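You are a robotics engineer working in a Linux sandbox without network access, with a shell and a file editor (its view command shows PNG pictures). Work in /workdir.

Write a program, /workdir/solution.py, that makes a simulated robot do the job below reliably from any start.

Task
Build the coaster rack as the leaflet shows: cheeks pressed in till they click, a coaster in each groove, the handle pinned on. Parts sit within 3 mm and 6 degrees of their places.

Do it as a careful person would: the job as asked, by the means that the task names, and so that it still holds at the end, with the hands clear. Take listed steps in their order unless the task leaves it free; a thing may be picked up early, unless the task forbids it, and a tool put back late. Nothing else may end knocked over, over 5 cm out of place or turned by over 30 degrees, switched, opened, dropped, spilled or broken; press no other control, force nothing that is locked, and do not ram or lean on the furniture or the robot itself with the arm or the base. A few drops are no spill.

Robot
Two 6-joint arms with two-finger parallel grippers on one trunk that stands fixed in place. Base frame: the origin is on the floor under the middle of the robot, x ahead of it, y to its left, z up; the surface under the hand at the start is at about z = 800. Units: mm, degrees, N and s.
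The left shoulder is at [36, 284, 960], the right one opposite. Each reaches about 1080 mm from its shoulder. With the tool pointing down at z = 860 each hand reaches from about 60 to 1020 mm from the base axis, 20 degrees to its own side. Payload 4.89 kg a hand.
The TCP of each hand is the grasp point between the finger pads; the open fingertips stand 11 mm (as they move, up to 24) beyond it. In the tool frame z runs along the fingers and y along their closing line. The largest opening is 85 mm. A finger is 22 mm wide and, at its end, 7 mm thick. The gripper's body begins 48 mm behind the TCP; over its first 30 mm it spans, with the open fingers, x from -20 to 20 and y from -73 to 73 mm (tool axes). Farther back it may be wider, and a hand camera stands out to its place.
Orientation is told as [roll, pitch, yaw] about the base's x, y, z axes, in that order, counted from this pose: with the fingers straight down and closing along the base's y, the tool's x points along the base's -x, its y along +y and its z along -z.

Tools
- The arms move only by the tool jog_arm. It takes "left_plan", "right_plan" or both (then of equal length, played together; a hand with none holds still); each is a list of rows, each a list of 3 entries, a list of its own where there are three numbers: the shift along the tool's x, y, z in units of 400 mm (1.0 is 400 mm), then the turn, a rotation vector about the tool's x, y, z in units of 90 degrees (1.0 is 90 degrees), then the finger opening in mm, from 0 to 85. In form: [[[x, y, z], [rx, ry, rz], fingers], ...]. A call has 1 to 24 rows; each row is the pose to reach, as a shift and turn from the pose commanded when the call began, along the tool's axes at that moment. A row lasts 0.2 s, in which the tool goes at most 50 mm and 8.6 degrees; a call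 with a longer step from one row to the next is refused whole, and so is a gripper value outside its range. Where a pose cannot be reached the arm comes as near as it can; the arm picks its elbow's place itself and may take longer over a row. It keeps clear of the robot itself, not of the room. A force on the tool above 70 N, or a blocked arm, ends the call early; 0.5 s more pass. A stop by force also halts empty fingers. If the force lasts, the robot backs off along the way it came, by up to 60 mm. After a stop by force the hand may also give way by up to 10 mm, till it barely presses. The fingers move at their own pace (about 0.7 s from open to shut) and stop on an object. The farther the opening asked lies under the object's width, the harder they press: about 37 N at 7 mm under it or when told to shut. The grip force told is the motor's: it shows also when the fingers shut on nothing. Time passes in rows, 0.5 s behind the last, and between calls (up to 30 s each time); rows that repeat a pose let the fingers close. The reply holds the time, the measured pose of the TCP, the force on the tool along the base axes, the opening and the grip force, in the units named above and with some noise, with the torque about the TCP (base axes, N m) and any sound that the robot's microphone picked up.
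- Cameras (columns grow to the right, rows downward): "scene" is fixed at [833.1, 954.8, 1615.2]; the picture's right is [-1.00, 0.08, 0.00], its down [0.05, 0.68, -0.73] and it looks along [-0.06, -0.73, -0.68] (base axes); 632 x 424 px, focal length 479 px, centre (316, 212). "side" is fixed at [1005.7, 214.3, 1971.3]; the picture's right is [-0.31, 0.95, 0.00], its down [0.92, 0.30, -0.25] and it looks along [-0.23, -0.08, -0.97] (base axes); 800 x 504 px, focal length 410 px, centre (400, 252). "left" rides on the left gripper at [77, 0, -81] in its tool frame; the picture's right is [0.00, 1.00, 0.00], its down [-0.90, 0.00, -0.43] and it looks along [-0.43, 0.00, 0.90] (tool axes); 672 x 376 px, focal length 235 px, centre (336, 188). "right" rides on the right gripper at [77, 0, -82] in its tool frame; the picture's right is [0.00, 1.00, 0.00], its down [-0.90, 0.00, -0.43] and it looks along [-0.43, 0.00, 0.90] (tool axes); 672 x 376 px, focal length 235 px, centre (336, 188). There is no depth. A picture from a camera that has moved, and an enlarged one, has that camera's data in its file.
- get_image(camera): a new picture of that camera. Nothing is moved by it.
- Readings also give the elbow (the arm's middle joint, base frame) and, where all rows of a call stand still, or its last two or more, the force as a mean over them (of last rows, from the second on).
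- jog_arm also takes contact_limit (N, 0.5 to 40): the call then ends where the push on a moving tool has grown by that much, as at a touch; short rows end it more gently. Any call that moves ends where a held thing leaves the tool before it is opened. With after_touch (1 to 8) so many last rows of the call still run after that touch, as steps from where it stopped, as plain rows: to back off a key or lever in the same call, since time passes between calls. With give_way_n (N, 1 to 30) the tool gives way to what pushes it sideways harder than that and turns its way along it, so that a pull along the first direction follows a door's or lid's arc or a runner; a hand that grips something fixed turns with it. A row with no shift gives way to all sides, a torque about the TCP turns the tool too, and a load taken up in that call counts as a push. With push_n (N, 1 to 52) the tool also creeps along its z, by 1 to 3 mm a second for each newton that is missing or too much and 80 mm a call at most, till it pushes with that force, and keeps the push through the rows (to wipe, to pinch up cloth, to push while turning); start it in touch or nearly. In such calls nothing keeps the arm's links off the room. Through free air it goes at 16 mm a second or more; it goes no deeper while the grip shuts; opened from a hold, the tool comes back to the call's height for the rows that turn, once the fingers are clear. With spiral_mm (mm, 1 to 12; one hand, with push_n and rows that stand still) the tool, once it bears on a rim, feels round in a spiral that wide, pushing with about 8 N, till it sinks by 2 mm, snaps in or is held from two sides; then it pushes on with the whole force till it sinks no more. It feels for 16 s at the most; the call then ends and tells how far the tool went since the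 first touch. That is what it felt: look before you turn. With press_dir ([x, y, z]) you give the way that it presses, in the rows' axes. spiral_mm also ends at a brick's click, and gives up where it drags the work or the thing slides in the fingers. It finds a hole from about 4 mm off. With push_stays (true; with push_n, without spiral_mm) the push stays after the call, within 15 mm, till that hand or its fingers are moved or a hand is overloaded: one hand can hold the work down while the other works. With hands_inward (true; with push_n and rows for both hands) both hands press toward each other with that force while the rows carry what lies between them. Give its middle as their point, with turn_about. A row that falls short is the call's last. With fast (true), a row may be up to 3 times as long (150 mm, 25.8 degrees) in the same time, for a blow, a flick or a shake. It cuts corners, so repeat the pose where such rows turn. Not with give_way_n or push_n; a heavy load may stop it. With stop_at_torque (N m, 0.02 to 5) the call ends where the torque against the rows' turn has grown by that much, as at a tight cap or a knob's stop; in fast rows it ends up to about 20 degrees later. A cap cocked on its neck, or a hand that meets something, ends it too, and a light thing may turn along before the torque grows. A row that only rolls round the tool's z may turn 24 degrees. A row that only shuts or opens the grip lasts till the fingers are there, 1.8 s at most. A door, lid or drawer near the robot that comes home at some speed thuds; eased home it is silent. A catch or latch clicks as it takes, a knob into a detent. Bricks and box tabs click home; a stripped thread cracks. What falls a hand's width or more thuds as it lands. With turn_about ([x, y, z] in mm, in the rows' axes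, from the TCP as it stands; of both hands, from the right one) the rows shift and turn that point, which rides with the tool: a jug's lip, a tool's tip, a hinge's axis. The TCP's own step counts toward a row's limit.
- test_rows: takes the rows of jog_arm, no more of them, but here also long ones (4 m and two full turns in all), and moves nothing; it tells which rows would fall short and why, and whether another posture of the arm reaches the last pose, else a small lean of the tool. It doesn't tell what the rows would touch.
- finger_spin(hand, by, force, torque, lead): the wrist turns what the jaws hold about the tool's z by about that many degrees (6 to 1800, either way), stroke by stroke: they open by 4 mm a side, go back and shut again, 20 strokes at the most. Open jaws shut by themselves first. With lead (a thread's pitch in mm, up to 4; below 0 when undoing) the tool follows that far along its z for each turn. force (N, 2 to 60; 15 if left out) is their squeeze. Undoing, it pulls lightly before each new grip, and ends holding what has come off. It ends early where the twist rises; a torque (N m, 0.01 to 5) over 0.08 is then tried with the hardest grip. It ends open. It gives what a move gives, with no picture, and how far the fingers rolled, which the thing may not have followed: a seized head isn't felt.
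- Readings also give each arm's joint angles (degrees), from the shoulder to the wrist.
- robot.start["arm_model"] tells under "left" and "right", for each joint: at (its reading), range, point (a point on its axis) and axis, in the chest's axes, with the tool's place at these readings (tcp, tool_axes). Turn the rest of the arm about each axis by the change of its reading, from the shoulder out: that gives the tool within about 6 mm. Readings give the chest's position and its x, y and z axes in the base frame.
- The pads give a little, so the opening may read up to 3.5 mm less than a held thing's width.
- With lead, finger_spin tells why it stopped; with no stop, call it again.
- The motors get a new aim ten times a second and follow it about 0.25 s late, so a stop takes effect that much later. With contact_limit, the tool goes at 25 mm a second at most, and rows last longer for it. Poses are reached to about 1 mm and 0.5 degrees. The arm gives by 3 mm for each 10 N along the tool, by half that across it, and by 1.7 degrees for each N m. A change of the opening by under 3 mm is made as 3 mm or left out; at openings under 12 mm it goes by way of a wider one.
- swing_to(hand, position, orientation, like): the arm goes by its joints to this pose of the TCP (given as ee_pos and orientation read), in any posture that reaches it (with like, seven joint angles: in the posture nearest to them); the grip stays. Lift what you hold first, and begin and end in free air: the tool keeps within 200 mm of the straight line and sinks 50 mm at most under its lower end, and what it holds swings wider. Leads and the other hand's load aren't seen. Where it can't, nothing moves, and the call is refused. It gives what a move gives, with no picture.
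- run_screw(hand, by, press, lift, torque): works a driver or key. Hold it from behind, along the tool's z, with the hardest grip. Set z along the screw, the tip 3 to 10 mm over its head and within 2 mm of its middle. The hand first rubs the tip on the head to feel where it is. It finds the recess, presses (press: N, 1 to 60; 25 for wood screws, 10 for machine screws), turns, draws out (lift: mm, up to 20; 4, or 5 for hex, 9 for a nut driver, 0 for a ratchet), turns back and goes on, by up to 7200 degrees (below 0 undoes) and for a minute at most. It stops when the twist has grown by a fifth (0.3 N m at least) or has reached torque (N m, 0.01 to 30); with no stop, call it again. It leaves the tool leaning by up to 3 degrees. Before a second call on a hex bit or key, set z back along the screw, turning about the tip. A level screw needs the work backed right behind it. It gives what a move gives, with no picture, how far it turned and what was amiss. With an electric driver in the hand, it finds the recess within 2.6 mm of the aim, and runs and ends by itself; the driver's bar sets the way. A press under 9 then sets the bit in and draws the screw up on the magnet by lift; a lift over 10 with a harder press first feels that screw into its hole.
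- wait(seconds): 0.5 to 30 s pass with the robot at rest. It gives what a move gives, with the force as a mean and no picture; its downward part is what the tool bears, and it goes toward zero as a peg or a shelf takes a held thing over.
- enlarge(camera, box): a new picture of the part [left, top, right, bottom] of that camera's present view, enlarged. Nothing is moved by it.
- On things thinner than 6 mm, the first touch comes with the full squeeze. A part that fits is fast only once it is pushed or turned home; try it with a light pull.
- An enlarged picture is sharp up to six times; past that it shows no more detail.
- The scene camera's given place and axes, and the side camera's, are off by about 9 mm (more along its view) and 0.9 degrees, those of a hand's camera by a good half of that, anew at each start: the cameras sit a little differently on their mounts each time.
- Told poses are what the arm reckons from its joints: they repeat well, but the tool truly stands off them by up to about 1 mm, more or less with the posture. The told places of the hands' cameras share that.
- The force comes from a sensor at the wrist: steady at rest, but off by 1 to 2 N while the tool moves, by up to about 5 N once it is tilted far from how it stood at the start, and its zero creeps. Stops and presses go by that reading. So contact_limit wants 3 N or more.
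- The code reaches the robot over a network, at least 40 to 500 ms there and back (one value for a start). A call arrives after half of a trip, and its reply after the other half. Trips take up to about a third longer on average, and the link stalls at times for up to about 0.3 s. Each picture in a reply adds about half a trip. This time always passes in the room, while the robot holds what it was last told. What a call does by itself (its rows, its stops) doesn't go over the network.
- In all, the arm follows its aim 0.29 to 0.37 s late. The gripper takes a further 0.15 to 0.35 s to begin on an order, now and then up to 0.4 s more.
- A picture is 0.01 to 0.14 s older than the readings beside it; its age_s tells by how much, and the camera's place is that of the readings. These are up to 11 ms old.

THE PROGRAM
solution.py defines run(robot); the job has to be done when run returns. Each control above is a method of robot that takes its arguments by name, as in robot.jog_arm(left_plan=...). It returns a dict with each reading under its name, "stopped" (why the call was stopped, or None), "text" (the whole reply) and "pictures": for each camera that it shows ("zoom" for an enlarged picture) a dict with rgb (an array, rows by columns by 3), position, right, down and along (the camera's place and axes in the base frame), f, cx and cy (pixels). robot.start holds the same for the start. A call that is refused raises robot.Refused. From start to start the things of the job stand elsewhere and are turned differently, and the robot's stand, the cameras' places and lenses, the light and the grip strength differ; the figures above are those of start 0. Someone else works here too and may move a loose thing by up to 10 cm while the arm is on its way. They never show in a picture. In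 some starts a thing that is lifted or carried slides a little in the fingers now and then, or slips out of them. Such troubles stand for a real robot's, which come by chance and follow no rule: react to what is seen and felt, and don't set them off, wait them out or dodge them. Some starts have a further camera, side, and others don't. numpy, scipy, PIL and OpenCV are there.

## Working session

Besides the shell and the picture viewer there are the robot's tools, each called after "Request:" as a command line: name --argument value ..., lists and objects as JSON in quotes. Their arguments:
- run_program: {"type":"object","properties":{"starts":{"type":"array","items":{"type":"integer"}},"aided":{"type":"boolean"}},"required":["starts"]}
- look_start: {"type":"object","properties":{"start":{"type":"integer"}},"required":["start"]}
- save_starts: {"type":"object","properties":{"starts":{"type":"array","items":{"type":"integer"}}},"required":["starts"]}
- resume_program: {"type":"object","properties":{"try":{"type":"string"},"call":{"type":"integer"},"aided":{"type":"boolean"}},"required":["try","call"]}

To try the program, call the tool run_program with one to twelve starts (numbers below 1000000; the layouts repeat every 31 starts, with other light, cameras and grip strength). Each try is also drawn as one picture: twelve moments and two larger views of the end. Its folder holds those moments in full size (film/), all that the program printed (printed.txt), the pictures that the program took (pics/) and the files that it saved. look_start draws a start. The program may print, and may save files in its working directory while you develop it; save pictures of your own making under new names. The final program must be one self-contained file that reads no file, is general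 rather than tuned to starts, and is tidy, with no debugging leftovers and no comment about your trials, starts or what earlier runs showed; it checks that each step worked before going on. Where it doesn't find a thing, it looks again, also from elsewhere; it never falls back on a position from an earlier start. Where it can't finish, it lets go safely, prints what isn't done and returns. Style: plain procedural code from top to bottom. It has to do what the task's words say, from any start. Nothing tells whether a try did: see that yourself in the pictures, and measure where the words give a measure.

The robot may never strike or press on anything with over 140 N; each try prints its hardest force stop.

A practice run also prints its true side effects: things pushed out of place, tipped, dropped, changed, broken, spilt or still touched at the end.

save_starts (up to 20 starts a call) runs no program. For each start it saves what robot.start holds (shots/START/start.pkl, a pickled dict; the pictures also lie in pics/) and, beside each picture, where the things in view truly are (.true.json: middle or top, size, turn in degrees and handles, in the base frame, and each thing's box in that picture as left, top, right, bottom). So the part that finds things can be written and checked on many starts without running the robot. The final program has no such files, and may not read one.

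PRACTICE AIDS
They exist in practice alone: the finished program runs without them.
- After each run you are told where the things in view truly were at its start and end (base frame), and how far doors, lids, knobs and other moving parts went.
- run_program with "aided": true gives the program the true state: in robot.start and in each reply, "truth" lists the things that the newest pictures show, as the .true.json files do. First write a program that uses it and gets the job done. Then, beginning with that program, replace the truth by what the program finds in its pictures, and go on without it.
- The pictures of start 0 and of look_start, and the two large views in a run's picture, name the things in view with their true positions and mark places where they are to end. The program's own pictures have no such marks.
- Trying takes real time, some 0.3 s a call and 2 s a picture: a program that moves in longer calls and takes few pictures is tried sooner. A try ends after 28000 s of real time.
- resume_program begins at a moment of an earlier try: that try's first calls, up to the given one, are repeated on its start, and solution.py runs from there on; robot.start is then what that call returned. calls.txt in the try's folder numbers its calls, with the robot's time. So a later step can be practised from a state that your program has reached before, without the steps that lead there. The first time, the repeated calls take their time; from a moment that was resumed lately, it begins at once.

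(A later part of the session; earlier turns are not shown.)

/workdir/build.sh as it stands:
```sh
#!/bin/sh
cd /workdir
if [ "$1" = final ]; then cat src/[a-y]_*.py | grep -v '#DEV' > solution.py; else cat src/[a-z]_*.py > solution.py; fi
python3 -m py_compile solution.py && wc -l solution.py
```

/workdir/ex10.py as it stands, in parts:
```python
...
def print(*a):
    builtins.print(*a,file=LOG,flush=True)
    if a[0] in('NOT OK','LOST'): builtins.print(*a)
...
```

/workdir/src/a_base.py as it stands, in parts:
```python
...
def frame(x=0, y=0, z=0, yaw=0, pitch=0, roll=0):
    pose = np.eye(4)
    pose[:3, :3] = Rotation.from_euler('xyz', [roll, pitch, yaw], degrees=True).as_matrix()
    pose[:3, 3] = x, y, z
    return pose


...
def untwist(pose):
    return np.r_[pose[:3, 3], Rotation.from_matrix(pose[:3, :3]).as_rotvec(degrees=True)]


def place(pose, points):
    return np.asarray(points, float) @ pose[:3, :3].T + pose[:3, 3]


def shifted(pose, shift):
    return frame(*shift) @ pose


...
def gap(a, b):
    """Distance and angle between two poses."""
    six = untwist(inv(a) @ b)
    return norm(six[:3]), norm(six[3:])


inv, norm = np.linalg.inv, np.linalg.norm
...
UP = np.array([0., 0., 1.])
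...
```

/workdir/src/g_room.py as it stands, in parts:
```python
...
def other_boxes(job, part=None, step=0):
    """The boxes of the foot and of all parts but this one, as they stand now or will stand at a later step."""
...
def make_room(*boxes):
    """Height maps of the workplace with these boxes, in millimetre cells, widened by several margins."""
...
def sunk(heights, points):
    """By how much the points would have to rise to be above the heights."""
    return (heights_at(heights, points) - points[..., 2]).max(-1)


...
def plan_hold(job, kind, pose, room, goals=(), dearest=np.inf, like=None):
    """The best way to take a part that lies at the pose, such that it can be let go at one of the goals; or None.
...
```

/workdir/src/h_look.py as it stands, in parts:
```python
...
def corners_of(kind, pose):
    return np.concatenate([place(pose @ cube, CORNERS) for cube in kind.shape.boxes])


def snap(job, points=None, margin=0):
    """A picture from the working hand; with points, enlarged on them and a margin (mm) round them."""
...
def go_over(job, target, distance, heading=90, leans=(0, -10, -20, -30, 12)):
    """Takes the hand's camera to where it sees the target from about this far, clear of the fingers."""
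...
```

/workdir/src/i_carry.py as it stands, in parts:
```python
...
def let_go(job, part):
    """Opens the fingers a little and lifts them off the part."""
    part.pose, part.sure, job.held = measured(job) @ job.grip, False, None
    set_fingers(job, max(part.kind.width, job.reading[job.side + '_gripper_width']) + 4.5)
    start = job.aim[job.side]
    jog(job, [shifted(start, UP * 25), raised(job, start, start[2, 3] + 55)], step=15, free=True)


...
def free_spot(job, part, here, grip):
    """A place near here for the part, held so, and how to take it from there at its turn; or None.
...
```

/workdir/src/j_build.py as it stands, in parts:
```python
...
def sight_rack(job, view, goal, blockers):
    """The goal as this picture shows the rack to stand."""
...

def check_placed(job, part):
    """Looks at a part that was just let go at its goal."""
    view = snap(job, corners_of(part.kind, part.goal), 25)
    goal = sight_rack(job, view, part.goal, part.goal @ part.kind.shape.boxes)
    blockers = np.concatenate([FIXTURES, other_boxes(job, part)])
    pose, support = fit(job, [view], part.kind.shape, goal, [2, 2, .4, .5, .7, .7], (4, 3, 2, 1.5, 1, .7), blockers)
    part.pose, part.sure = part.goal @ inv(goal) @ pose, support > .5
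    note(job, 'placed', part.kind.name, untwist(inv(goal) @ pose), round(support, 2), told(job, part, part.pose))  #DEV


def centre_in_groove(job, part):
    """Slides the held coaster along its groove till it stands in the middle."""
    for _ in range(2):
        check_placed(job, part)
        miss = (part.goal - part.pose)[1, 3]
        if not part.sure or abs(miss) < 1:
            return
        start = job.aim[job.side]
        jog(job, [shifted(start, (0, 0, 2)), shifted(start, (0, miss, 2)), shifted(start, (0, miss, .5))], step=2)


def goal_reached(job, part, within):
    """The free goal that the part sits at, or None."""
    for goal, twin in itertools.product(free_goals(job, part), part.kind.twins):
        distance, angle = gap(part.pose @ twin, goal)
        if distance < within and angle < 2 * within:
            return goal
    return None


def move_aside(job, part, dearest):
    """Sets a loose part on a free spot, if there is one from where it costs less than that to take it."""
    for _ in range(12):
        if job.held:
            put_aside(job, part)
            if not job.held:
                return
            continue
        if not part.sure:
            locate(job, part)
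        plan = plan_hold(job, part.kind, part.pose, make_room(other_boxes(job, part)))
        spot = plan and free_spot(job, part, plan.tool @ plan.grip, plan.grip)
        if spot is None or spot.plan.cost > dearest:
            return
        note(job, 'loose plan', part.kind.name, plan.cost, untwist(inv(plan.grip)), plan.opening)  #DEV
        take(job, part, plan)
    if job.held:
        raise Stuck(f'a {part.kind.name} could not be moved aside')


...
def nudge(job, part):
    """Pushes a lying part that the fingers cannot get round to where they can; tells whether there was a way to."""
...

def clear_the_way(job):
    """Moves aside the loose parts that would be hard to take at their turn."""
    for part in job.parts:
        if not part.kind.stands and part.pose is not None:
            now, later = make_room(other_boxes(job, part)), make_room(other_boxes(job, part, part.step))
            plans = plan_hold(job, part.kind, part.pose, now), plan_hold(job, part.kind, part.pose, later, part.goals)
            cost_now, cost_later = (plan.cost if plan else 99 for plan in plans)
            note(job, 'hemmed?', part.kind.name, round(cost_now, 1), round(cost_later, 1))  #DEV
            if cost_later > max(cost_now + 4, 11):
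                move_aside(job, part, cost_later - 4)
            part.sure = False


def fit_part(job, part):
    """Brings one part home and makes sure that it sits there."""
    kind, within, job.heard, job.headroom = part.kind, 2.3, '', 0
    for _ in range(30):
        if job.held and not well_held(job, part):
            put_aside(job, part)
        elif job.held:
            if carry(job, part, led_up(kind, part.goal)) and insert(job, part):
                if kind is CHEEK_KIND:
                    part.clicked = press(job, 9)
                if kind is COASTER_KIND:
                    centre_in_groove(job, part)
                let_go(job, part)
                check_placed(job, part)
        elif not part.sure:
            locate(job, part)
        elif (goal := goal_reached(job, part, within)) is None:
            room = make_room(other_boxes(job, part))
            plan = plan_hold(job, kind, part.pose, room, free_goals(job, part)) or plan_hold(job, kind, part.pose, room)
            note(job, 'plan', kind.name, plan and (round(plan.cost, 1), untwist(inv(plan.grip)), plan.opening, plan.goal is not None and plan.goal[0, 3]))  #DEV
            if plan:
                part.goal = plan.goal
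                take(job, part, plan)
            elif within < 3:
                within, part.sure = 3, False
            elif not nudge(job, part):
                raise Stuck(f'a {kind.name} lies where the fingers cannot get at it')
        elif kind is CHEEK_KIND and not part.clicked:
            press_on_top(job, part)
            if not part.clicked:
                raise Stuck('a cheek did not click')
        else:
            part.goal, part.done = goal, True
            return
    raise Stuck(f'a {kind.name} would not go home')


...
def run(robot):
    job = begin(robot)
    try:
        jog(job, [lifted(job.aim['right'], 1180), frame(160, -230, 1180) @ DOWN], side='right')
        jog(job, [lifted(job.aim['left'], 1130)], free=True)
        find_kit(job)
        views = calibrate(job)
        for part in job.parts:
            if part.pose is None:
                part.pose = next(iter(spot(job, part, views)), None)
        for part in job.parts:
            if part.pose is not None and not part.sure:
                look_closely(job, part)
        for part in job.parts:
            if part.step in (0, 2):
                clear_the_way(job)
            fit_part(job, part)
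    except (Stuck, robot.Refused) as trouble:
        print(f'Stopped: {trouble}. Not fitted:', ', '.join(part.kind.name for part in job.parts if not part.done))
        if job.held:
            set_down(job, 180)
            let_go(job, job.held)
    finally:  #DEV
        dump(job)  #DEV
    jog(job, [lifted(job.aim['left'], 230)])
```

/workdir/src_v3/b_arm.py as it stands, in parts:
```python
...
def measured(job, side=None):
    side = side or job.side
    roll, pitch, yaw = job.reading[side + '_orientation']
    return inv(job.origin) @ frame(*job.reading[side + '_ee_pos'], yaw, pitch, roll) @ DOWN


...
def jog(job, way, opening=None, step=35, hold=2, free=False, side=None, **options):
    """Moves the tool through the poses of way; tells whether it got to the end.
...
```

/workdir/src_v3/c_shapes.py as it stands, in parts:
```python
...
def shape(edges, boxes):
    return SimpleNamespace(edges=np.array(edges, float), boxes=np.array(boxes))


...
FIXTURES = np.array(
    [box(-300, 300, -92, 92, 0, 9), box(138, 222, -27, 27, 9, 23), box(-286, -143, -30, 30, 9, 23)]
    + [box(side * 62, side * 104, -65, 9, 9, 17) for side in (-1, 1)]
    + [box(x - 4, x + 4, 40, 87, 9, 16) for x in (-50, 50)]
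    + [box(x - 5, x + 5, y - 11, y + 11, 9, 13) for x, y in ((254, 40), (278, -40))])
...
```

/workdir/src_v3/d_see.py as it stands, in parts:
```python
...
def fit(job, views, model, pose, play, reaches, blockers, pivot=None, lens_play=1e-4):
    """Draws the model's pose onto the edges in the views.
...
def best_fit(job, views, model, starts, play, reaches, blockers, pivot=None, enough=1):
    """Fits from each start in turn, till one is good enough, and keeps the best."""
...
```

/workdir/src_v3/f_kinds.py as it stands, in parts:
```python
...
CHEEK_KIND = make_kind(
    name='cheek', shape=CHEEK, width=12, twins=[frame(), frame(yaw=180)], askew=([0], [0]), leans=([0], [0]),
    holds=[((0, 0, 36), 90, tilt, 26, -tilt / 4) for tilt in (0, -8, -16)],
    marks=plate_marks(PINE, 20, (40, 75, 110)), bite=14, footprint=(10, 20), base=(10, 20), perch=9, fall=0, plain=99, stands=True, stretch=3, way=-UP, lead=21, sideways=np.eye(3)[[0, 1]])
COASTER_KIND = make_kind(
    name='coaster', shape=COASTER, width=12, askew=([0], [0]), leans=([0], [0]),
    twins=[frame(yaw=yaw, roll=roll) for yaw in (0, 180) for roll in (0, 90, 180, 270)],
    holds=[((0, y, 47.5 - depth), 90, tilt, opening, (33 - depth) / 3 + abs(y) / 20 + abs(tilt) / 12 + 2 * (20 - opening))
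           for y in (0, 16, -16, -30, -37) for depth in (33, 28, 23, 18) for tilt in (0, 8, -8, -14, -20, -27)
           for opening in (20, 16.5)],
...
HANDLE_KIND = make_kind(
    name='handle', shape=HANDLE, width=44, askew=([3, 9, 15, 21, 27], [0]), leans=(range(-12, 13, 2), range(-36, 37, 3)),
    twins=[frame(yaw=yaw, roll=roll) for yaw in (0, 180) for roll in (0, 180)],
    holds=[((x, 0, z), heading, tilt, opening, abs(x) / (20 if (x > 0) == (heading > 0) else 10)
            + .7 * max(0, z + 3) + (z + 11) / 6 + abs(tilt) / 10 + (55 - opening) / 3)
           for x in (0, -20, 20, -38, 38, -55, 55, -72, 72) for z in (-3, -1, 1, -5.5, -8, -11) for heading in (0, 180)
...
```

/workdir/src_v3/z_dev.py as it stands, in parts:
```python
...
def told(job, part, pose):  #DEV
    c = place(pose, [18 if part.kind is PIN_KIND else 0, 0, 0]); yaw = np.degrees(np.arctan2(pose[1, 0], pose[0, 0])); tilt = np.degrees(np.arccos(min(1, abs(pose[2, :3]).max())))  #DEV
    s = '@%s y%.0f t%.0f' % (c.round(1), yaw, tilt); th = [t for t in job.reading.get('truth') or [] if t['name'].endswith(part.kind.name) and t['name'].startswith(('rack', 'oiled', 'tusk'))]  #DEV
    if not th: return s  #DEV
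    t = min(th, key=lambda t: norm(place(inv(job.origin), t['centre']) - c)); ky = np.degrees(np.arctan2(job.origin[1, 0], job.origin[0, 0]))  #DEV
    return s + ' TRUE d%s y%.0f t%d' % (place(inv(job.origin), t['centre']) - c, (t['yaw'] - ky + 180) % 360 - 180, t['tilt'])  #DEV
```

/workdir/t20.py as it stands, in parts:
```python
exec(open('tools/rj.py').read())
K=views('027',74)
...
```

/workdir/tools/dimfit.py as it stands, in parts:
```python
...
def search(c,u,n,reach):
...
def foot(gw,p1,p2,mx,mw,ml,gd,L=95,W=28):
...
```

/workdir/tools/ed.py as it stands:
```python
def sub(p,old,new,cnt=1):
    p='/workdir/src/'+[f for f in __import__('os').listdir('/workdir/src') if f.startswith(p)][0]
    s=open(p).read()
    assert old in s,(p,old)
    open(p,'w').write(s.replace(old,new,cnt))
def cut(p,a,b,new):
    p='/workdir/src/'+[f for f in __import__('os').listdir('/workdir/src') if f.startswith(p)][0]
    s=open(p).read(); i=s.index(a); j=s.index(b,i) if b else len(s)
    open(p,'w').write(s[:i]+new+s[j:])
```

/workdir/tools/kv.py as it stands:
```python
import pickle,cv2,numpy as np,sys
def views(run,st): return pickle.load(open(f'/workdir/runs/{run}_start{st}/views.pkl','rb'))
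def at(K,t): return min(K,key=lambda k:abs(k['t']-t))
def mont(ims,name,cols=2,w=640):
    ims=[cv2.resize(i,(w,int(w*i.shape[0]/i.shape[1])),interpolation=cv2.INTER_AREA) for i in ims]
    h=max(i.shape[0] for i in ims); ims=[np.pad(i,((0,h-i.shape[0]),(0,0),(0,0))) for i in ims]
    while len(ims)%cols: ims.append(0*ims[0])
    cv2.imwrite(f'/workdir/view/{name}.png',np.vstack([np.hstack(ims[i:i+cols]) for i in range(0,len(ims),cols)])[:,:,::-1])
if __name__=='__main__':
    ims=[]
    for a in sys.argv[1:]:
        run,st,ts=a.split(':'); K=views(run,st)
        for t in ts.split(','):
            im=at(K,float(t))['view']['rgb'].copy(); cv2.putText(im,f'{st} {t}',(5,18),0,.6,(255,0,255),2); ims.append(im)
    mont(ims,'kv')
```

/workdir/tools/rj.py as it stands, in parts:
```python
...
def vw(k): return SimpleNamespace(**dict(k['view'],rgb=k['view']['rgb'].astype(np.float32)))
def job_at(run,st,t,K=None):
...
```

View /workdir/view/kv.png

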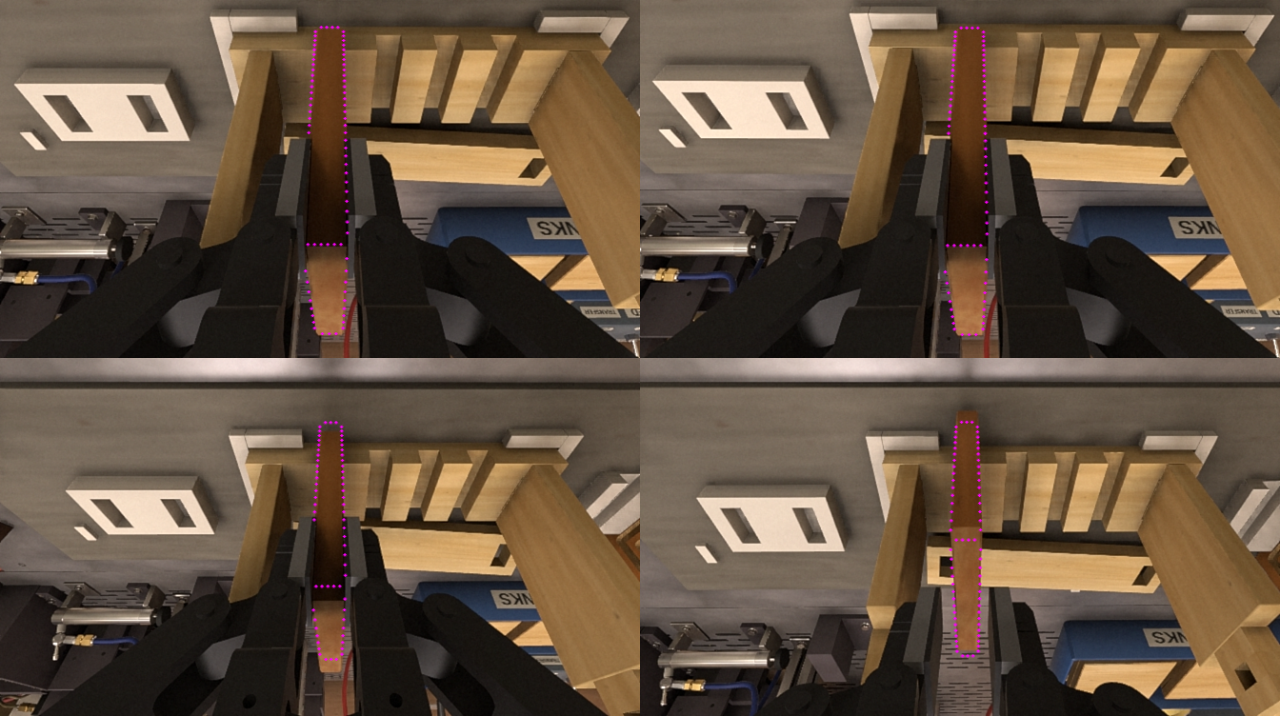

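```bash
cd /workdir; cat > tools/st.py <<'E'
import glob,re,sys,numpy as np,collections
S=collections.defaultdict(list); F=collections.defaultdict(list)
for f in sorted(sum([glob.glob(f'/workdir/runs/{r}_start*/log.txt') for r in sys.argv[1:]],[])):
    for l in open(f):
        m=re.search(r'placed (\w+) \[(.*?)\] ([\d.]+) @.*?(TRUE d\[(.*?)\])?( y\S+ t\d+)?$',l.strip())
        if m: S[m[1]].append((float(m[3]),f.split('/')[3],l.split()[0],m[2],m[5]))
        m=re.search(r'fed (\w+) .* short (\S+)',l)
        if m: F[m[1]].append(float(m[2]))
for k,v in S.items():
    v.sort(); print(k,len(v),np.percentile([x[0] for x in v],[0,2,5,10,25,50,90]))
    for x in v[:6]: print('   ',*[re.sub(' +',' ',str(y)) for y in x])
for k,v in F.items(): print(k,len(v),sorted(x for x in v if 1.5<x<9))
E
python3 tools/st.py 023 024 027
```

```text
cheek 72 [0.63   0.6384 0.69   0.7    0.72   0.74   0.789 ]
    0.63 024_start27 182.9  0.1 -0.2 0.3 -2.2 0.1 -0.   0.4 -0.4 -0.8
    0.63 027_start83 198.3  0. -0.9 0.4 -1.8 -0.1 -0.8  0.3 0.4 -0.4
    0.65 027_start69 128.2  0.6 -1.2 0.3 -1.8 -0.7 -0.4 0.2 1.4 0.6
    0.69 023_start22 123.9  0.1 -1.5 0.2 -1.2 -0.1 0.  0.9 1.6 0.7
    0.69 024_start24 202.8 -0.2 -1.1 0.3 -1.6 0.3 0.1 -0.4 0.2 -0.3
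    0.69 024_start29 127.8 -0.4 -0.5 0.5 -2.3 0.2 0.  -0.1 0.1 0.2
coaster 254 [0.59   0.6712 0.7365 0.78   0.83   0.88   0.927 ]
    0.59 027_start74 291.6 -0.2 1.1 0.1 -0.1 0.3 -0.2 -0.5 -3.9 6.7
    0.63 024_start26 403.5 -0.2 4.4 0.2 -0. 0.2 -0.   0.1 -7.8 6.4
    0.65 027_start63 338.9  0.2 -0.3 0.4 0.8 0.5 0.1  0.8 -1.4 -0.4
    0.65 027_start74 288.6  0. 4.2 0.2 0.1 -0.1 -0.4 -0.7 -2.8 5.6
    0.65 027_start74 298.2 -0.5 0.9 0.1 0.1 0.2 -0.2 -0.1 -7.9 -0.3
    0.67 024_start26 405.7 -0. 1.5 -0.1 0.2 -0. -0.   0.6 -8.3 7.7
handle 36 [0.64   0.682  0.7075 0.735  0.78   0.825  0.9   ]
    0.64 023_start16 552.0  2.8 -0.1 0.1 -0. 0.2 -0.2 -1.3 -0.5 1.1
    0.7 027_start67 543.0 -2.1 0.2 0.1 0. -0.1 0.1 2.1 1.1 0.5
    0.71 024_start21 691.8 -2.6 0.3 0. 0. -0.1 0.1  1.8 -1.2 0.1
    0.73 027_start62 546.1  0.5 0.2 0.2 -0. -0. 0.1 0.9 0.1 0.7
    0.74 027_start83 640.5 -1.1 0. 0.1 0. -0.3 0.2  1.5 -0.6 -0.1
    0.76 024_start24 674.7  0.3 0.4 0.1 0. -0. 0.  -0.9 -1.3 -0.2
pin 60 [0.76   0.7636 0.78   0.799  0.82   0.86   0.891 ]
    0.76 024_start24 742.8  0.2 -0.5 -0.4 -0. 0.3 -0.2  0.7 -1.4 0.1
    0.76 024_start27 544.5  0.3 0.5 -0.4 -0.1 0.2 -0.1 -1.1 -0.8 -0.4
    0.78 023_start16 709.0  0.2 -0.3 -0.4 -0. 0.3 -0.   1. -0.3 1.3
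    0.78 027_start69 612.2  0.4 -0. -0.3 -0. 1.3 -0.2  1. -0.4 1.2
    0.79 023_start15 663.0  0.2 0.1 -0.3 -0. 1.7 0.2 0.1 1. 0.7
    0.79 027_start83 783.9  0.1 -0.6 -0.4 0. 0.4 0.4 0.8 0. 0.1
cheek 72 [1.6, 1.6, 1.6, 1.7, 1.7, 1.7, 1.7, 1.7, 1.8, 1.8, 1.9, 1.9, 2.1, 2.8, 4.8]
coaster 156 [1.7, 2.0, 3.6, 3.9, 4.3, 4.3, 5.5, 5.8]
handle 47 []
pin 62 []
```

```bash
cd /workdir; for s in 62 70 63 64 67 69 72 73 76 65 83; do echo "== $s"; N=9 W=120 ./S 027 $s | grep -v 'spot coaster\|^force'; done; ./L 024 26 | awk '$1>396 && $1<450' | cut -c1-140
```

```text
== 62
 347.3 SNAG False [0.8 0.1 0.2 0 ] [-230.5 1.8 80.6]
 348.8 grip coaster [0.5 -0.5 4.1 -0.5 2.1 0.3] 0.65 @[-232.1 -2.1 76.4] y0 t2 TRUE d[0.1 0.2 -8.5] y0 t1
 348.8 slid? [0.8 -0.3 13.8 -0.5 0.3 0.2] 0.85 @[-232.3 -1.8 66.7] y0 t1 TRUE d[0.3 -0.2 1.2] y0 t1
 381.3 grip coaster [1 0.5 3.3 0 -0.3 -0.2] 0.58 @[-3.7 57 82.8] y0 t0 TRUE d[0.9 1.6 -2.8] y0 t1
 381.3 slid? [0.1 0.2 6.9 0.4 0 0 ] 0.77 @[-3.2 57.8 79.1] y0 t0 TRUE d[0.4 0.8 0.8] y0 t1
 381.3 SNAG True [-1 -0.1 0 0 ] [-4.9 60 79.6]
== 70
 717.5 SNAG True [0.8 -1.4 -0.3 0 ] [185.7 39.6 41.1]
 729.5 SNAG False [0.1 1.2 0.3 -17.7] [161.6 -12.7 65.1]
 729.5 LOST pin @[143.6 -12.7 65 ] y180 t0 TRUE d[-11 9.5 -41.3] y0 t30
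 738.8 closely pin @[130.7 -4 26.5] y-178 t21 TRUE d[2 0.8 -2.7] y0 t30 0.68
 760.2 SNAG True [0 -0.5 -1.1 0 ] [147.1 -28.4 65 ]
== 63
 55.6 spot handle (8.4, ([-40, 70, 22, 0, 0, 0]), 0)
 71.3 spot handle (8.4, ([40, 70, 22, 0, 0, 0]), 0)
 76.1 SNAG False [0.6 0.2 0.2 -36.8] [0.1 63.6 35.1]
 76.1 LOST handle @[0.1 63.6 35.1] y0 t0 TRUE d[0.4 14.9 -13.6] y0 t0
 192.2 spot handle (8.4, ([40, 70, 22, 0, 0, 0]), 0)
 209.5 spot handle (8.4, ([40, 70, 22, 0, 0, 0]), 0)
 271.2 slid? [-7.4 -0.4 -2.4 1.2 13.9 0.1] 0.8 @[46 -28.1 82.4] y0 t14 TRUE d[-0.9 -1.6 0.1] y0 t4
 282.1 fed coaster (0, 0) short 3.9 [-1 0.1 -3.8 0.2 -0.2 0 ] [0.3, 0.3, 1.4]
 356.5 SNAG False [1.4 -1.2 0.1 0 ] [-228.4 -0.1 80.5]
== 64
 59.6 spot handle (10.6, ([40, 70, 22, 0, 0, 0]), 0)
 79.4 spot handle (10.6, ([40, 70, 22, 0, 0, 0]), 0)
 280.5 fed coaster (0, 0) short 12.4 [-4.7 -0.8 -11.4 0.2 -0.2 -0.2] [1.1, 0.4, 1.4]
 287.9 fed coaster (1.3, 0) short 0.5 [-0.1 0.9 -0.5 -0.2 -0.1 0 ] [1.0, 0.5, 1.1]
== 67
 60.4 spot handle (8.4, ([-40, 70, 22, 0, 0, 0]), 0)
 78.8 spot handle (8.4, ([40, 70, 22, 0, 0, 0]), 0)
== 69
 526.2 fed pin (0, 0) short -3.1 [3 -0.2 0.7 -0.2 0.1 -0.1] [-2.9, -2.1, -0.2]
 597.0 slid? [1.4 -0.4 -1.1 -0.4 -0.6 -0.3] 0.75 @[-128.7 -28.3 147.1] y1 t0 TRUE d[0.3 -0.2 -0.2] y180 t0
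== 72
 64.5 spot handle (8.4, ([40, 70, 22, 0, 0, 0]), 0)
 81.7 spot handle (8.4, ([40, 70, 22, 0, 0, 0]), 0)
 692.1 fed pin (0, 0) short 31.6 [29.6 0.2 -10.9 -0.1 0 0 ] [-0.5, -0.5, 2.5]
 702.3 fed pin (1.3, 0) short -2.3 [-2.6 -0.2 -0.6 0 -0.1 0 ] [-0.1, 2.7, -0.6]
== 73
 292.0 SNAG True [-1.1 -0.4 0.1 0 ] [-216.8 16.8 77.1]
== 76
 58.9 spot handle (8.4, ([40, 70, 22, 0, 0, 0]), 0)
 74.9 spot handle (8.4, ([40, 70, 22, 0, 0, 0]), 0)
== 65
 96.8 SNAG False [-2.5 0.5 0.2 0.8] [51 44 98]
 98.7 grip cheek [1 0.8 0.8 1.2 0.4 0.2] 0.65 @[60.8 42.1 97.4] y0 t1 TRUE d[0.9 -0.4 -15.4] y0 t1
 98.7 slid? [1.5 0.4 16.9 1.1 -0.5 0.2] 0.91 @[61.1 42.1 81.3] y0 t1 TRUE d[0.6 -0.4 0.7] y0 t1
== 83
 73.5 spot pin (7.9, ([230 , -75 , 17.5, -7.9, 0 , 179.8]), 1.0)
 89.9 spot pin (8.0, ([220 , -75 , 17.5, -7.9, 0 , 179.8]), 0)
 679.6 slid? [0.1 0.2 0.2 -0.1 -0.2 -0.2] 0.73 @[127.4 -27.7 145.1] y-180 t0 TRUE d[0 0.1 0.9] y0 t0
 397.8 grip coaster [3.6 0.6 -1.1 0.5 0.4 -0.8] 0.67 @[-15.9 -31.9 85.3] y1 t1 TRUE d[1.5 1.3 -2.1] y0 t4
 397.8 slid? [-9 -0.5 0.5 -0.8 16.4 -0.1] 0.85 @[-15.4 -28.1 79.4] y0 t17 TRUE d[1 -2.5 3.7] y0 t4
 403.5 stop stopped in row 8 : the force on the tool changed by as much [-0.1, -0.6, 0.7]
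 403.5 fed coaster (0, 0) short 3.6 [-2 0.2 -3 -0.3 -0.3 -0.2] [-0.1, -0.6, 0.7]
 403.5 placed coaster [-0.2 4.4 0.2 0 0.2 0 ] 0.63 @[-15.2 -23.6 64.7] y0 t0 TRUE d[0.1 -7.8 6.4] y0 t12
 405.7 placed coaster [0 1.5 -0.1 0.2 0 0 ] 0.67 @[-15 -26.5 64.4] y0 t0 TRUE d[0.6 -8.3 7.7] y0 t12
 410.9 placed coaster [0 -4 0 0.2 -0.1 -0.1] 0.79 @[-15 -32 64.5] y0 t0 TRUE d[0.6 -0.1 -0.3] y0 t0
 410.9 plan coaster (17.0, ([0 , 0 , 38.5, -127.3, 127.3, 0 ]), 16.5, -15.0)
 415.7 hover coaster [0.3 -0.2 0.7 -0.1 0.1 0 ] 0.77 @[-14.7 -32.2 65.2] y0 t0 TRUE d[0.2 0.1 -1 ] y0 t0
 421.8 took coaster 11.9 32.5 [0.1 0 -0.1 0 0 0.1]
 421.8 way coaster [[-15, -32, 87], [-15, -28, 86]]
 424.4 grip coaster [-0.2 0.4 0.2 0 0.1 0.2] 0.91 @[-14.4 -28 86.1] y0 t0 TRUE d[0.7 -0.6 0 ] y0 t0
 429.4 stop stopped in row 9 : the force on the tool changed by as much [0.5, -0.5, 0.8]
 429.4 fed coaster (0, 0) short -0.0 [0.4 0.1 0 -0.1 0.1 -0.2] [0.5, -0.5, 0.8]
 429.4 placed coaster [0.2 -0.6 0.1 0.1 0.1 0.1] 0.82 @[-14.8 -28.6 64.6] y0 t0 TRUE d[1.1 0.1 -0.4] y0 t0
 433.1 placed coaster [0.2 -0.2 -0.3 0 0 0 ] 0.92 @[-14.8 -28.2 64.2] y0 t0 TRUE d[1.1 -0.3 -0.1] y0 t0
 439.2 colours handle [(([44, 74, 180]), 0.94), (([14, 66, 180]), 0.76)]
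 439.2 closely handle @[40.1 70.8 22.1] y0 t0 TRUE d[-0.1 -0.3 0.1] y0 t0 0.9
 439.2 plan handle (5.8, ([38 , 0 , 11.5, -180 , 0 , 0 ]), 50, 0.0)
 444.7 hover handle [-0.8 -0.2 -0.2 -0.1 -0.1 0 ] 0.94 @[39.2 70.6 21.9] y0 t0 TRUE d[0.7 0 0.3] y0 t0
```

```bash
cd /workdir; grep -a 'LOST' runs/02[0-7]_*/log.txt | sed 's/  */ /g; s/runs.//; s/.log.txt//' | cut -c1-130; cat runs/02[0-7]_*/printed.txt | sort | uniq -c
```

```text
020_start10: 80.3 LOST cheek @[-24.7 -28.1 112.8] y-0 t0 TRUE d[ 33.2 -1.2 -26.5] y0 t33
022_start10: 282.5 LOST coaster @[-153.4 -13.9 82.5] y0 t0 TRUE d[ -7.1 8.7 -23.2] y1 t0
022_start11: 625.9 LOST pin @[132.2 -28.6 98.8] y-180 t0 TRUE d[-26. -48.9 -80.4] y-135 t6
022_start11: 732.7 LOST pin @[133.1 -28.1 88.3] y180 t0 TRUE d[ 14.1 -66.4 -72.9] y51 t91
022_start16: 513.7 LOST coaster @[-236.3 -33.6 81. ] y1 t2 TRUE d[ -8.3 -33.4 -17.3] y-0 t11
022_start9: 251.2 LOST handle @[19.9 57. 33.2] y-0 t0 TRUE d[-11.9 2.8 -9.7] y1 t0
023_start15: 486.5 LOST handle @[40.2 71.4 51.5] y-0 t0 TRUE d[ 0.7 -1.3 -29.3] y-1 t0
024_start26: 564.4 LOST pin @[259. -35.7 31.1] y-180 t0 TRUE d[ -1.9 6.7 -13. ] y8 t66
027_start63: 76.1 LOST handle @[ 0.1 63.6 35.1] y-0 t0 TRUE d[ 0.4 14.9 -13.6] y-0 t0
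027_start63: 530.3 LOST pin @[187.3 91.8 30. ] y-0 t0 TRUE d[ 6.9 3.6 -15.5] y-173 t20
027_start70: 729.5 LOST pin @[143.6 -12.7 65. ] y180 t0 TRUE d[-11. 9.5 -41.3] y-0 t30
      1 0.02 left hand would fall short: row 1 (row 1: the arm would meet the robot's body; short by 8.0 mm and 0.0 degrees; no clear posture reaches the last pose from here; it does with the tool turned by [-13.0, 0.0, -7.0] degrees about the base axes) ['stopped', 'text', 'left hand would fall short', 'pictures']
      1 0.05 left hand would fall short: row 1 (row 1: the arm would meet the robot's body; short by 20.0 mm and 0.0 degrees; no clear posture reaches the last pose from here; it does with the tool turned by [-10.0, 11.0, -5.0] degrees about the base axes) ['stopped', 'text', 'left hand would fall short', 'pictures']
      1 0.1 left hand would fall short: row 1 (row 1: the arm would meet the robot's body; short by 40.0 mm and 0.0 degrees; no clear posture reaches the last pose from here; it does with the tool turned by [-10.0, 11.0, -5.0] degrees about the base axes) ['stopped', 'text', 'left hand would fall short', 'pictures']
      1 Stopped: a cheek was not found. Not fitted: cheek, cheek, coaster, coaster, coaster, coaster, handle, pin, pin
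      1 Stopped: a cheek would not go home. Not fitted: cheek, coaster, coaster, coaster, coaster, handle, pin, pin
      1 Stopped: a coaster lies where the fingers cannot get at it. Not fitted: coaster, handle, pin, pin
      3 Stopped: a coaster would not go home. Not fitted: coaster, coaster, handle, pin, pin
      2 Stopped: a coaster would not go home. Not fitted: coaster, handle, pin, pin
      1 Stopped: a handle could not be moved aside. Not fitted: coaster, coaster, coaster, coaster, handle, pin, pin
      3 Stopped: a handle lies where the fingers cannot get at it. Not fitted: handle, pin, pin
      2 Stopped: a handle would not go home. Not fitted: handle, pin, pin
      3 Stopped: a pin lies where the fingers cannot get at it. Not fitted: pin, pin
      1 Stopped: a pin would not go home. Not fitted: pin
      1 Stopped: there is no room to set a handle down. Not fitted: coaster, coaster, coaster, coaster, handle, pin, pin
      1 Stopped: there is no room to set a pin down. Not fitted: coaster, coaster, coaster, coaster, handle, pin, pin
      1 a pin would not go home
      1 {'stopped': None, 't': 374.4, 'left_ee_pos': [361.9, 442.6, 938.7], 'left_orientation': [-0.3, -26.5, 0.3], 'left_wrist_force': [1.4, 0.1, -0.8], 'left_wrist_torque': [-0.02, 0.18, -0.01], 'left_gripper_width': 12.0, 'left_grip_force': 23.7, 'left_joint angles': [-50.2, -51.5, 0.0, 156.2, 122.3, 69.8, -46.9], 'left_elbow': [-147.0, 160.1, 1225.0], 'left hand out of reach, approached as far as the arm can': "row 19 (row 19: the arm would meet the robot's body; short by 6.0 mm and 0.0 degrees)", "left joints allow a turn about the tool's z of": [120.0, -220.0], 'chest position': [-0.1, 0.1, 960.0], 'chest axes': [[1.0, 0.0, 0.0], [0.0, 1.0, 0.0], [0.0, 0.0, 1.0]]}
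```

```bash
cd /workdir; cat > t24.py <<'E'
exec(open('tools/rj.py').read())
import re,multiprocessing
def note(*a): pass
def check(job,part,view,believed):
    kind=part.kind
    goal = sight_rack(job, view, part.goal, part.goal @ part.kind.shape.boxes)
    blockers = np.concatenate([FIXTURES, other_boxes(job, part)])
    old=fit(job, [view], part.kind.shape, goal, [2, 2, .4, .5, .7, .7], (4, 3, 2, 1.5, 1, .7), blockers)
    starts=[goal, believed]+[goal@frame(*(0,y,0)-back*kind.way) for back in (0,4,8) for y in (0,4,-4,8,-8,12,-12)]
    new=best_fit(job, [view], kind.shape, starts, [2, 2, .4, .5, .7, .7], (2.5, 2, 1.5, 1, .7), blockers, enough=.82)
    return [(untwist(inv(goal)@p),s) for p,s in (old,new)]
def one(a):
    run,st=a; K=views(run,st); out=[]
    ts=[(float(l.split()[0]),l.split()[2],l) for l in open(f'runs/{run}_start{st}/log.txt') if ' placed ' in l]
    for t,name,l in ts:
        if name=='cheek': continue
        k=[k for k in K if abs(k['t']-t)<.06][-1]
        job=job_at(run,st,t,[k]); part=next(p for p in job.parts if not p.done)
        believed=k['tool']@k['grip'] if k['held'] is not None else part.pose
        part.goal=min(part.goals,key=lambda g:gap(g,believed)[0])
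        (o,so),(n,sn)=check(job,part,vw(k),believed)
        if norm(o[:3]-n[:3])>.8 or sn<.76 or norm(n[:3])>1.8:
            out.append('%s %d %.0f %s held=%s old%s %.2f new%s %.2f  %s'%(run,st,t,name,k['held'] is not None,o[:3],so,n[:4],sn,re.sub(' +',' ',l[l.index('@'):].strip())))
    return out
with multiprocessing.Pool(2) as P:
    for o in P.map(one,[('027',s) for s in (62,70,74,63,64,67,69,72,73,76,65,83)]+[('024',26),('024',21),('023',16)]):
        for l in o: print(re.sub(' +',' ',l)[:170])
E
time python3 t24.py
```

```text
027 74 289 coaster held=True old[0. 4.2 0.2] 0.65 new[-0.3 0.7 5.1 0.9] 0.85 @[ 45. -23.8 64.7] y-0 t0 TRUE d[-0.7 -2.8 5.6] y-0 t1
027 74 292 coaster held=True old[-0.2 1.1 0.1] 0.59 new[-0.3 -3.2 6. 0.6] 0.84 @[ 44.8 -26.9 64.6] y-0 t0 TRUE d[-0.5 -3.9 6.7] y-0 t1
027 74 298 coaster held=False old[-0.5 0.9 0.1] 0.65 new[-0.3 -7.5 -0.1 0.1] 0.93 @[ 44.5 -27.1 64.6] y-0 t0 TRUE d[-0.1 -7.9 -0.3] y-0 t0
027 63 282 coaster held=True old[ 0.2 2.5 -0.1] 0.69 new[ 1.6 -0.9 4.3 0.4] 0.80 @[ 45.2 -25.5 64.4] y-0 t1 TRUE d[ 1.3 -1.4 0.1] y-0 t2
027 63 284 coaster held=True old[0.1 0.5 0. ] 0.72 new[ 1.6 -3.1 4.7 0.3] 0.84 @[ 45.1 -27.5 64.5] y-0 t1 TRUE d[ 0.7 -1.5 0. ] y-0 t2
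027 63 337 coaster held=True old[ 0.1 -1.6 0.3] 0.70 new[-0.1 -2.1 0.8 1.3] 0.78 @[-44.9 -29.6 64.8] y-0 t1 TRUE d[ 0.1 -0.7 -0.3] y-0 t1
027 63 339 coaster held=True old[ 0.2 -0.3 0.4] 0.65 new[ 0.9 -3.2 4.5 -0. ] 0.77 @[-44.8 -28.3 64.9] y0 t1 TRUE d[ 0.8 -1.4 -0.4] y-0 t1
027 64 288 coaster held=True old[-0.9 0.1 0. ] 0.74 new[-0.7 -2.9 3.9 0.4] 0.76 @[ 44.1 -27.9 64.5] y1 t1 TRUE d[ 3. -1.8 0.5] y-0 t0
027 67 314 coaster held=True old[0.2 1.6 0.6] 0.77 new[-0.3 -3.5 3.9 -0.3] 0.81 @[-44.8 -26.4 65.1] y0 t0 TRUE d[-0.2 0.8 0.6] y-0 t0
027 67 316 coaster held=True old[ 0.3 -0. 0.6] 0.71 new[-0.1 -2.1 4. 0.4] 0.84 @[-44.7 -28. 65.1] y0 t0 TRUE d[0.7 0.4 0.6] y-0 t0
027 67 543 handle held=False old[-2.1 0.2 0.1] 0.70 new[-0.4 0.2 0.1 -0. ] 0.82 @[ -2.1 -27.8 135.1] y0 t0 TRUE d[2.1 1.1 0.5] y-0 t0
027 69 235 coaster held=True old[-0.1 2.3 0.1] 0.81 new[-0.1 2.3 0.1 0.1] 0.82 @[ 44.9 -25.7 64.6] y0 t0 TRUE d[ 0.7 -0.1 1.3] y-0 t0
027 83 640 handle held=False old[-1.1 0. 0.1] 0.74 new[-1.1 0.1 0.4 0.2] 0.76 @[ -1.1 -28. 135.1] y0 t0 TRUE d[ 1.5 -0.6 -0.1] y-0 t0
024 26 239 coaster held=True old[-1.5 0.8 0.1] 0.72 new[0.1 0.8 0.2 0.1] 0.80 @[ 43.5 -27.2 64.6] y1 t1 TRUE d[ 1.4 -0.6 -0.5] y0 t0
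024 26 404 coaster held=True old[-0.2 4.4 0.2] 0.63 new[-0.4 -1. 4.2 -0.2] 0.78 @[-15.2 -23.6 64.7] y-0 t0 TRUE d[ 0.1 -7.8 6.4] y0 t12
024 26 406 coaster held=True old[-0. 1.5 -0.1] 0.67 new[-0.2 -3. 3.3 0.6] 0.77 @[-15. -26.5 64.4] y-0 t0 TRUE d[ 0.6 -8.3 7.7] y0 t12
024 26 411 coaster held=False old[ 0. -4. -0.] 0.79 new[ 0. -4.1 0. 0.2] 0.80 @[-15. -32. 64.5] y-0 t0 TRUE d[ 0.6 -0.1 -0.3] y0 t0
024 21 692 handle held=False old[-2.6 0.3 0. ] 0.71 new[-0.6 0.3 0. 0. ] 0.83 @[ -2.6 -27.7 135. ] y0 t0 TRUE d[ 1.8 -1.2 0.1] y-0 t0
023 16 552 handle held=False old[ 2.8 -0.1 0.1] 0.64 new[ 2. -0. 4. 0.] 0.67 @[ 2.8 -28.1 135.1] y-0 t0 TRUE d[-1.3 -0.5 1.1] y180 t0
real	0m19.541s
user	0m23.712s
sys	0m1.151s
```

```bash
cd /workdir; cat > /tmp/e.py <<'E'
exec(open('/workdir/tools/ed.py').read())
cut('j_','def check_placed(','def goal_reached(','''def check_placed(job, part):
    """Measures a part at its goal against the rack; returns how well the picture bears that out."""
    kind, view = part.kind, snap(job, corners_of(part.kind, part.goal), 25)
    goal = sight_rack(job, view, part.goal, part.goal @ kind.shape.boxes)
    starts = [goal @ frame(*(0, y, 0) - back * kind.way) for back in (0, 5) for y in (0, 4, -4, 8, -8, 12, -12)]
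    pose, support = best_fit(job, [view], kind.shape, [goal] if job.held else starts, [2, 2, .4, .5, .7, .7],
                             (2.5, 2, 1.5, 1, .7), np.concatenate([FIXTURES, other_boxes(job, part)]), enough=.8)
    part.pose, part.sure = part.goal @ inv(goal) @ pose, support > .74
    note(job, 'placed', part.kind.name, untwist(inv(goal) @ pose), round(support, 2), told(job, part, part.pose))  #DEV
    return support


def centre_in_groove(job, part):
    """Slides the held coaster along its groove till it stands in the middle."""
    for _ in range(2):
        if (measured(job) @ job.grip - part.goal)[2, 3] > 2.8 or check_placed(job, part) < .62:
            return
        start, miss = job.aim[job.side], (part.goal - part.pose)[1, 3]
        if abs(miss) < 1:
            return
        jog(job, [shifted(start, (0, 0, 2)), shifted(start, (0, miss, 2)), shifted(start, (0, miss, .5))], step=2)


''')
cut('j_','def clear_the_way(','def fit_part(','''def clear_the_way(job):
    """Moves aside the loose parts that lie in the way of others, or that would be hard to take at their turn."""
    for part in job.parts:
        if not part.kind.stands and part.pose is not None:
            now, later = make_room(other_boxes(job, part)), make_room(other_boxes(job, part, part.step))
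            plans = plan_hold(job, part.kind, part.pose, now), plan_hold(job, part.kind, part.pose, later, part.goals)
            cost_now, cost_later = (plan.cost if plan else 99 for plan in plans)
            note(job, 'hemmed?', part.kind.name, round(cost_now, 1), round(cost_later, 1), sunk(later[3], place(part.pose, part.kind.cloud)))  #DEV
            if sunk(later[3], place(part.pose, part.kind.cloud)) > 60:
                move_aside(job, part, np.inf)
            elif cost_later > max(cost_now + 4, 11):
                move_aside(job, part, cost_later - 4)
            part.sure = False


def look_over_coasters(job):
    """Sees once more that each coaster stands right, as the handle will bar the way to them."""
    coasters = [part for part in job.parts if part.kind is COASTER_KIND]
    for part in coasters:
        if go_over(job, part.goal[:3, 3] + UP * 40, 210):
            part.done = False
            check_placed(job, part)
            fit_part(job, part)


''')
sub('j_','''        spot = plan and free_spot(job, part, plan.tool @ plan.grip, plan.grip)
''','''        if plan is None and nudge(job, part):
            continue
        spot = plan and free_spot(job, part, plan.tool @ plan.grip, plan.grip)
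''')
sub('j_','''                let_go(job, part)
                check_placed(job, part)
        elif not part.sure:''','''                let_go(job, part)
                if not part.clicked:
                    check_placed(job, part)
        elif part.clicked:
            part.pose, part.done = part.goal, True
            return
        elif not part.sure:''')
sub('j_','''        elif kind is CHEEK_KIND and not part.clicked:
            press_on_top''','''        elif kind is CHEEK_KIND:
            press_on_top''')
sub('j_','''                clear_the_way(job)
''','''                clear_the_way(job)
            if part.kind is HANDLE_KIND:
                look_over_coasters(job)
''')
E
python3 /tmp/e.py; ./build.sh; sed -n '/^def fit_part/,/^BENCH/p' src/j_build.py
```

```text
1518 solution.py
def fit_part(job, part):
    """Brings one part home and makes sure that it sits there."""
    kind, within, job.heard, job.headroom = part.kind, 2.3, '', 0
    for _ in range(30):
        if job.held and not well_held(job, part):
            put_aside(job, part)
        elif job.held:
            if carry(job, part, led_up(kind, part.goal)) and insert(job, part):
                if kind is CHEEK_KIND:
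                    part.clicked = press(job, 9)
                if kind is COASTER_KIND:
                    centre_in_groove(job, part)
                let_go(job, part)
                if not part.clicked:
                    check_placed(job, part)
        elif part.clicked:
            part.pose, part.done = part.goal, True
            return
        elif not part.sure:
            locate(job, part)
        elif (goal := goal_reached(job, part, within)) is None:
            room = make_room(other_boxes(job, part))
            plan = plan_hold(job, kind, part.pose, room, free_goals(job, part)) or plan_hold(job, kind, part.pose, room)
            note(job, 'plan', kind.name, plan and (round(plan.cost, 1), untwist(inv(plan.grip)), plan.opening, plan.goal is not None and plan.goal[0, 3]))  #DEV
            if plan:
                part.goal = plan.goal
                take(job, part, plan)
            elif within < 3:
                within, part.sure = 3, False
            elif not nudge(job, part):
                raise Stuck(f'a {kind.name} lies where the fingers cannot get at it')
        elif kind is CHEEK_KIND:
            press_on_top(job, part)
            if not part.clicked:
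                raise Stuck('a cheek did not click')
        else:
            part.goal, part.done = goal, True
            return
    raise Stuck(f'a {kind.name} would not go home')


BENCH_HEIGHT = 800
```

```bash
cd /workdir; cat > /tmp/e.py <<'E'
exec(open('/workdir/tools/ed.py').read())
sub('j_','''        elif kind is CHEEK_KIND:
            press_on_top''','''        elif kind is CHEEK_KIND:
            part.goal = goal
            press_on_top''')
sub('j_','''    finally:  #DEV
''','''    finally:  #DEV
        verdict(job)  #DEV
''')
open('/workdir/src/z_dev.py','a').write('''def verdict(job):  #DEV
    if not job.robot.start.get('truth') or job.held or not go_over(job, (0, -28, 100), 260): return  #DEV
    th = job.robot.get_image(camera='left')['truth']; foot = [t for t in th if t['name'] == 'rack foot']  #DEV
    if not foot: return  #DEV
    F = inv(frame(*foot[0]['centre'], foot[0]['yaw'])); out = []  #DEV
    for name, goals in (('rack cheek', [(x, 0, 71) for x in (-79, 79)]), ('oiled coaster', [(x, 0, 45.5) for x in (-45, -15, 15, 45)]), ('rack handle', [(0, 0, 116)]), ('tusk pin', [(x, 0, 126.4) for x in (-84.5, 84.5)])):  #DEV
        out += [round(float(min([norm(place(F, t['centre']) - g) for t in th if t['name'] == name], default=99)), 1) for g in goals]  #DEV
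    note(job, 'VERDICT', 'ok' if max(out) < 3 else 'BAD', out)  #DEV
''')
s=open('/workdir/S').read().replace("grip\\|slid","VERDICT\\|nudge\\|grip\\|slid")
open('/workdir/S','w').write(s)
E
python3 /tmp/e.py; ./build.sh
```

```text
1528 solution.py
```

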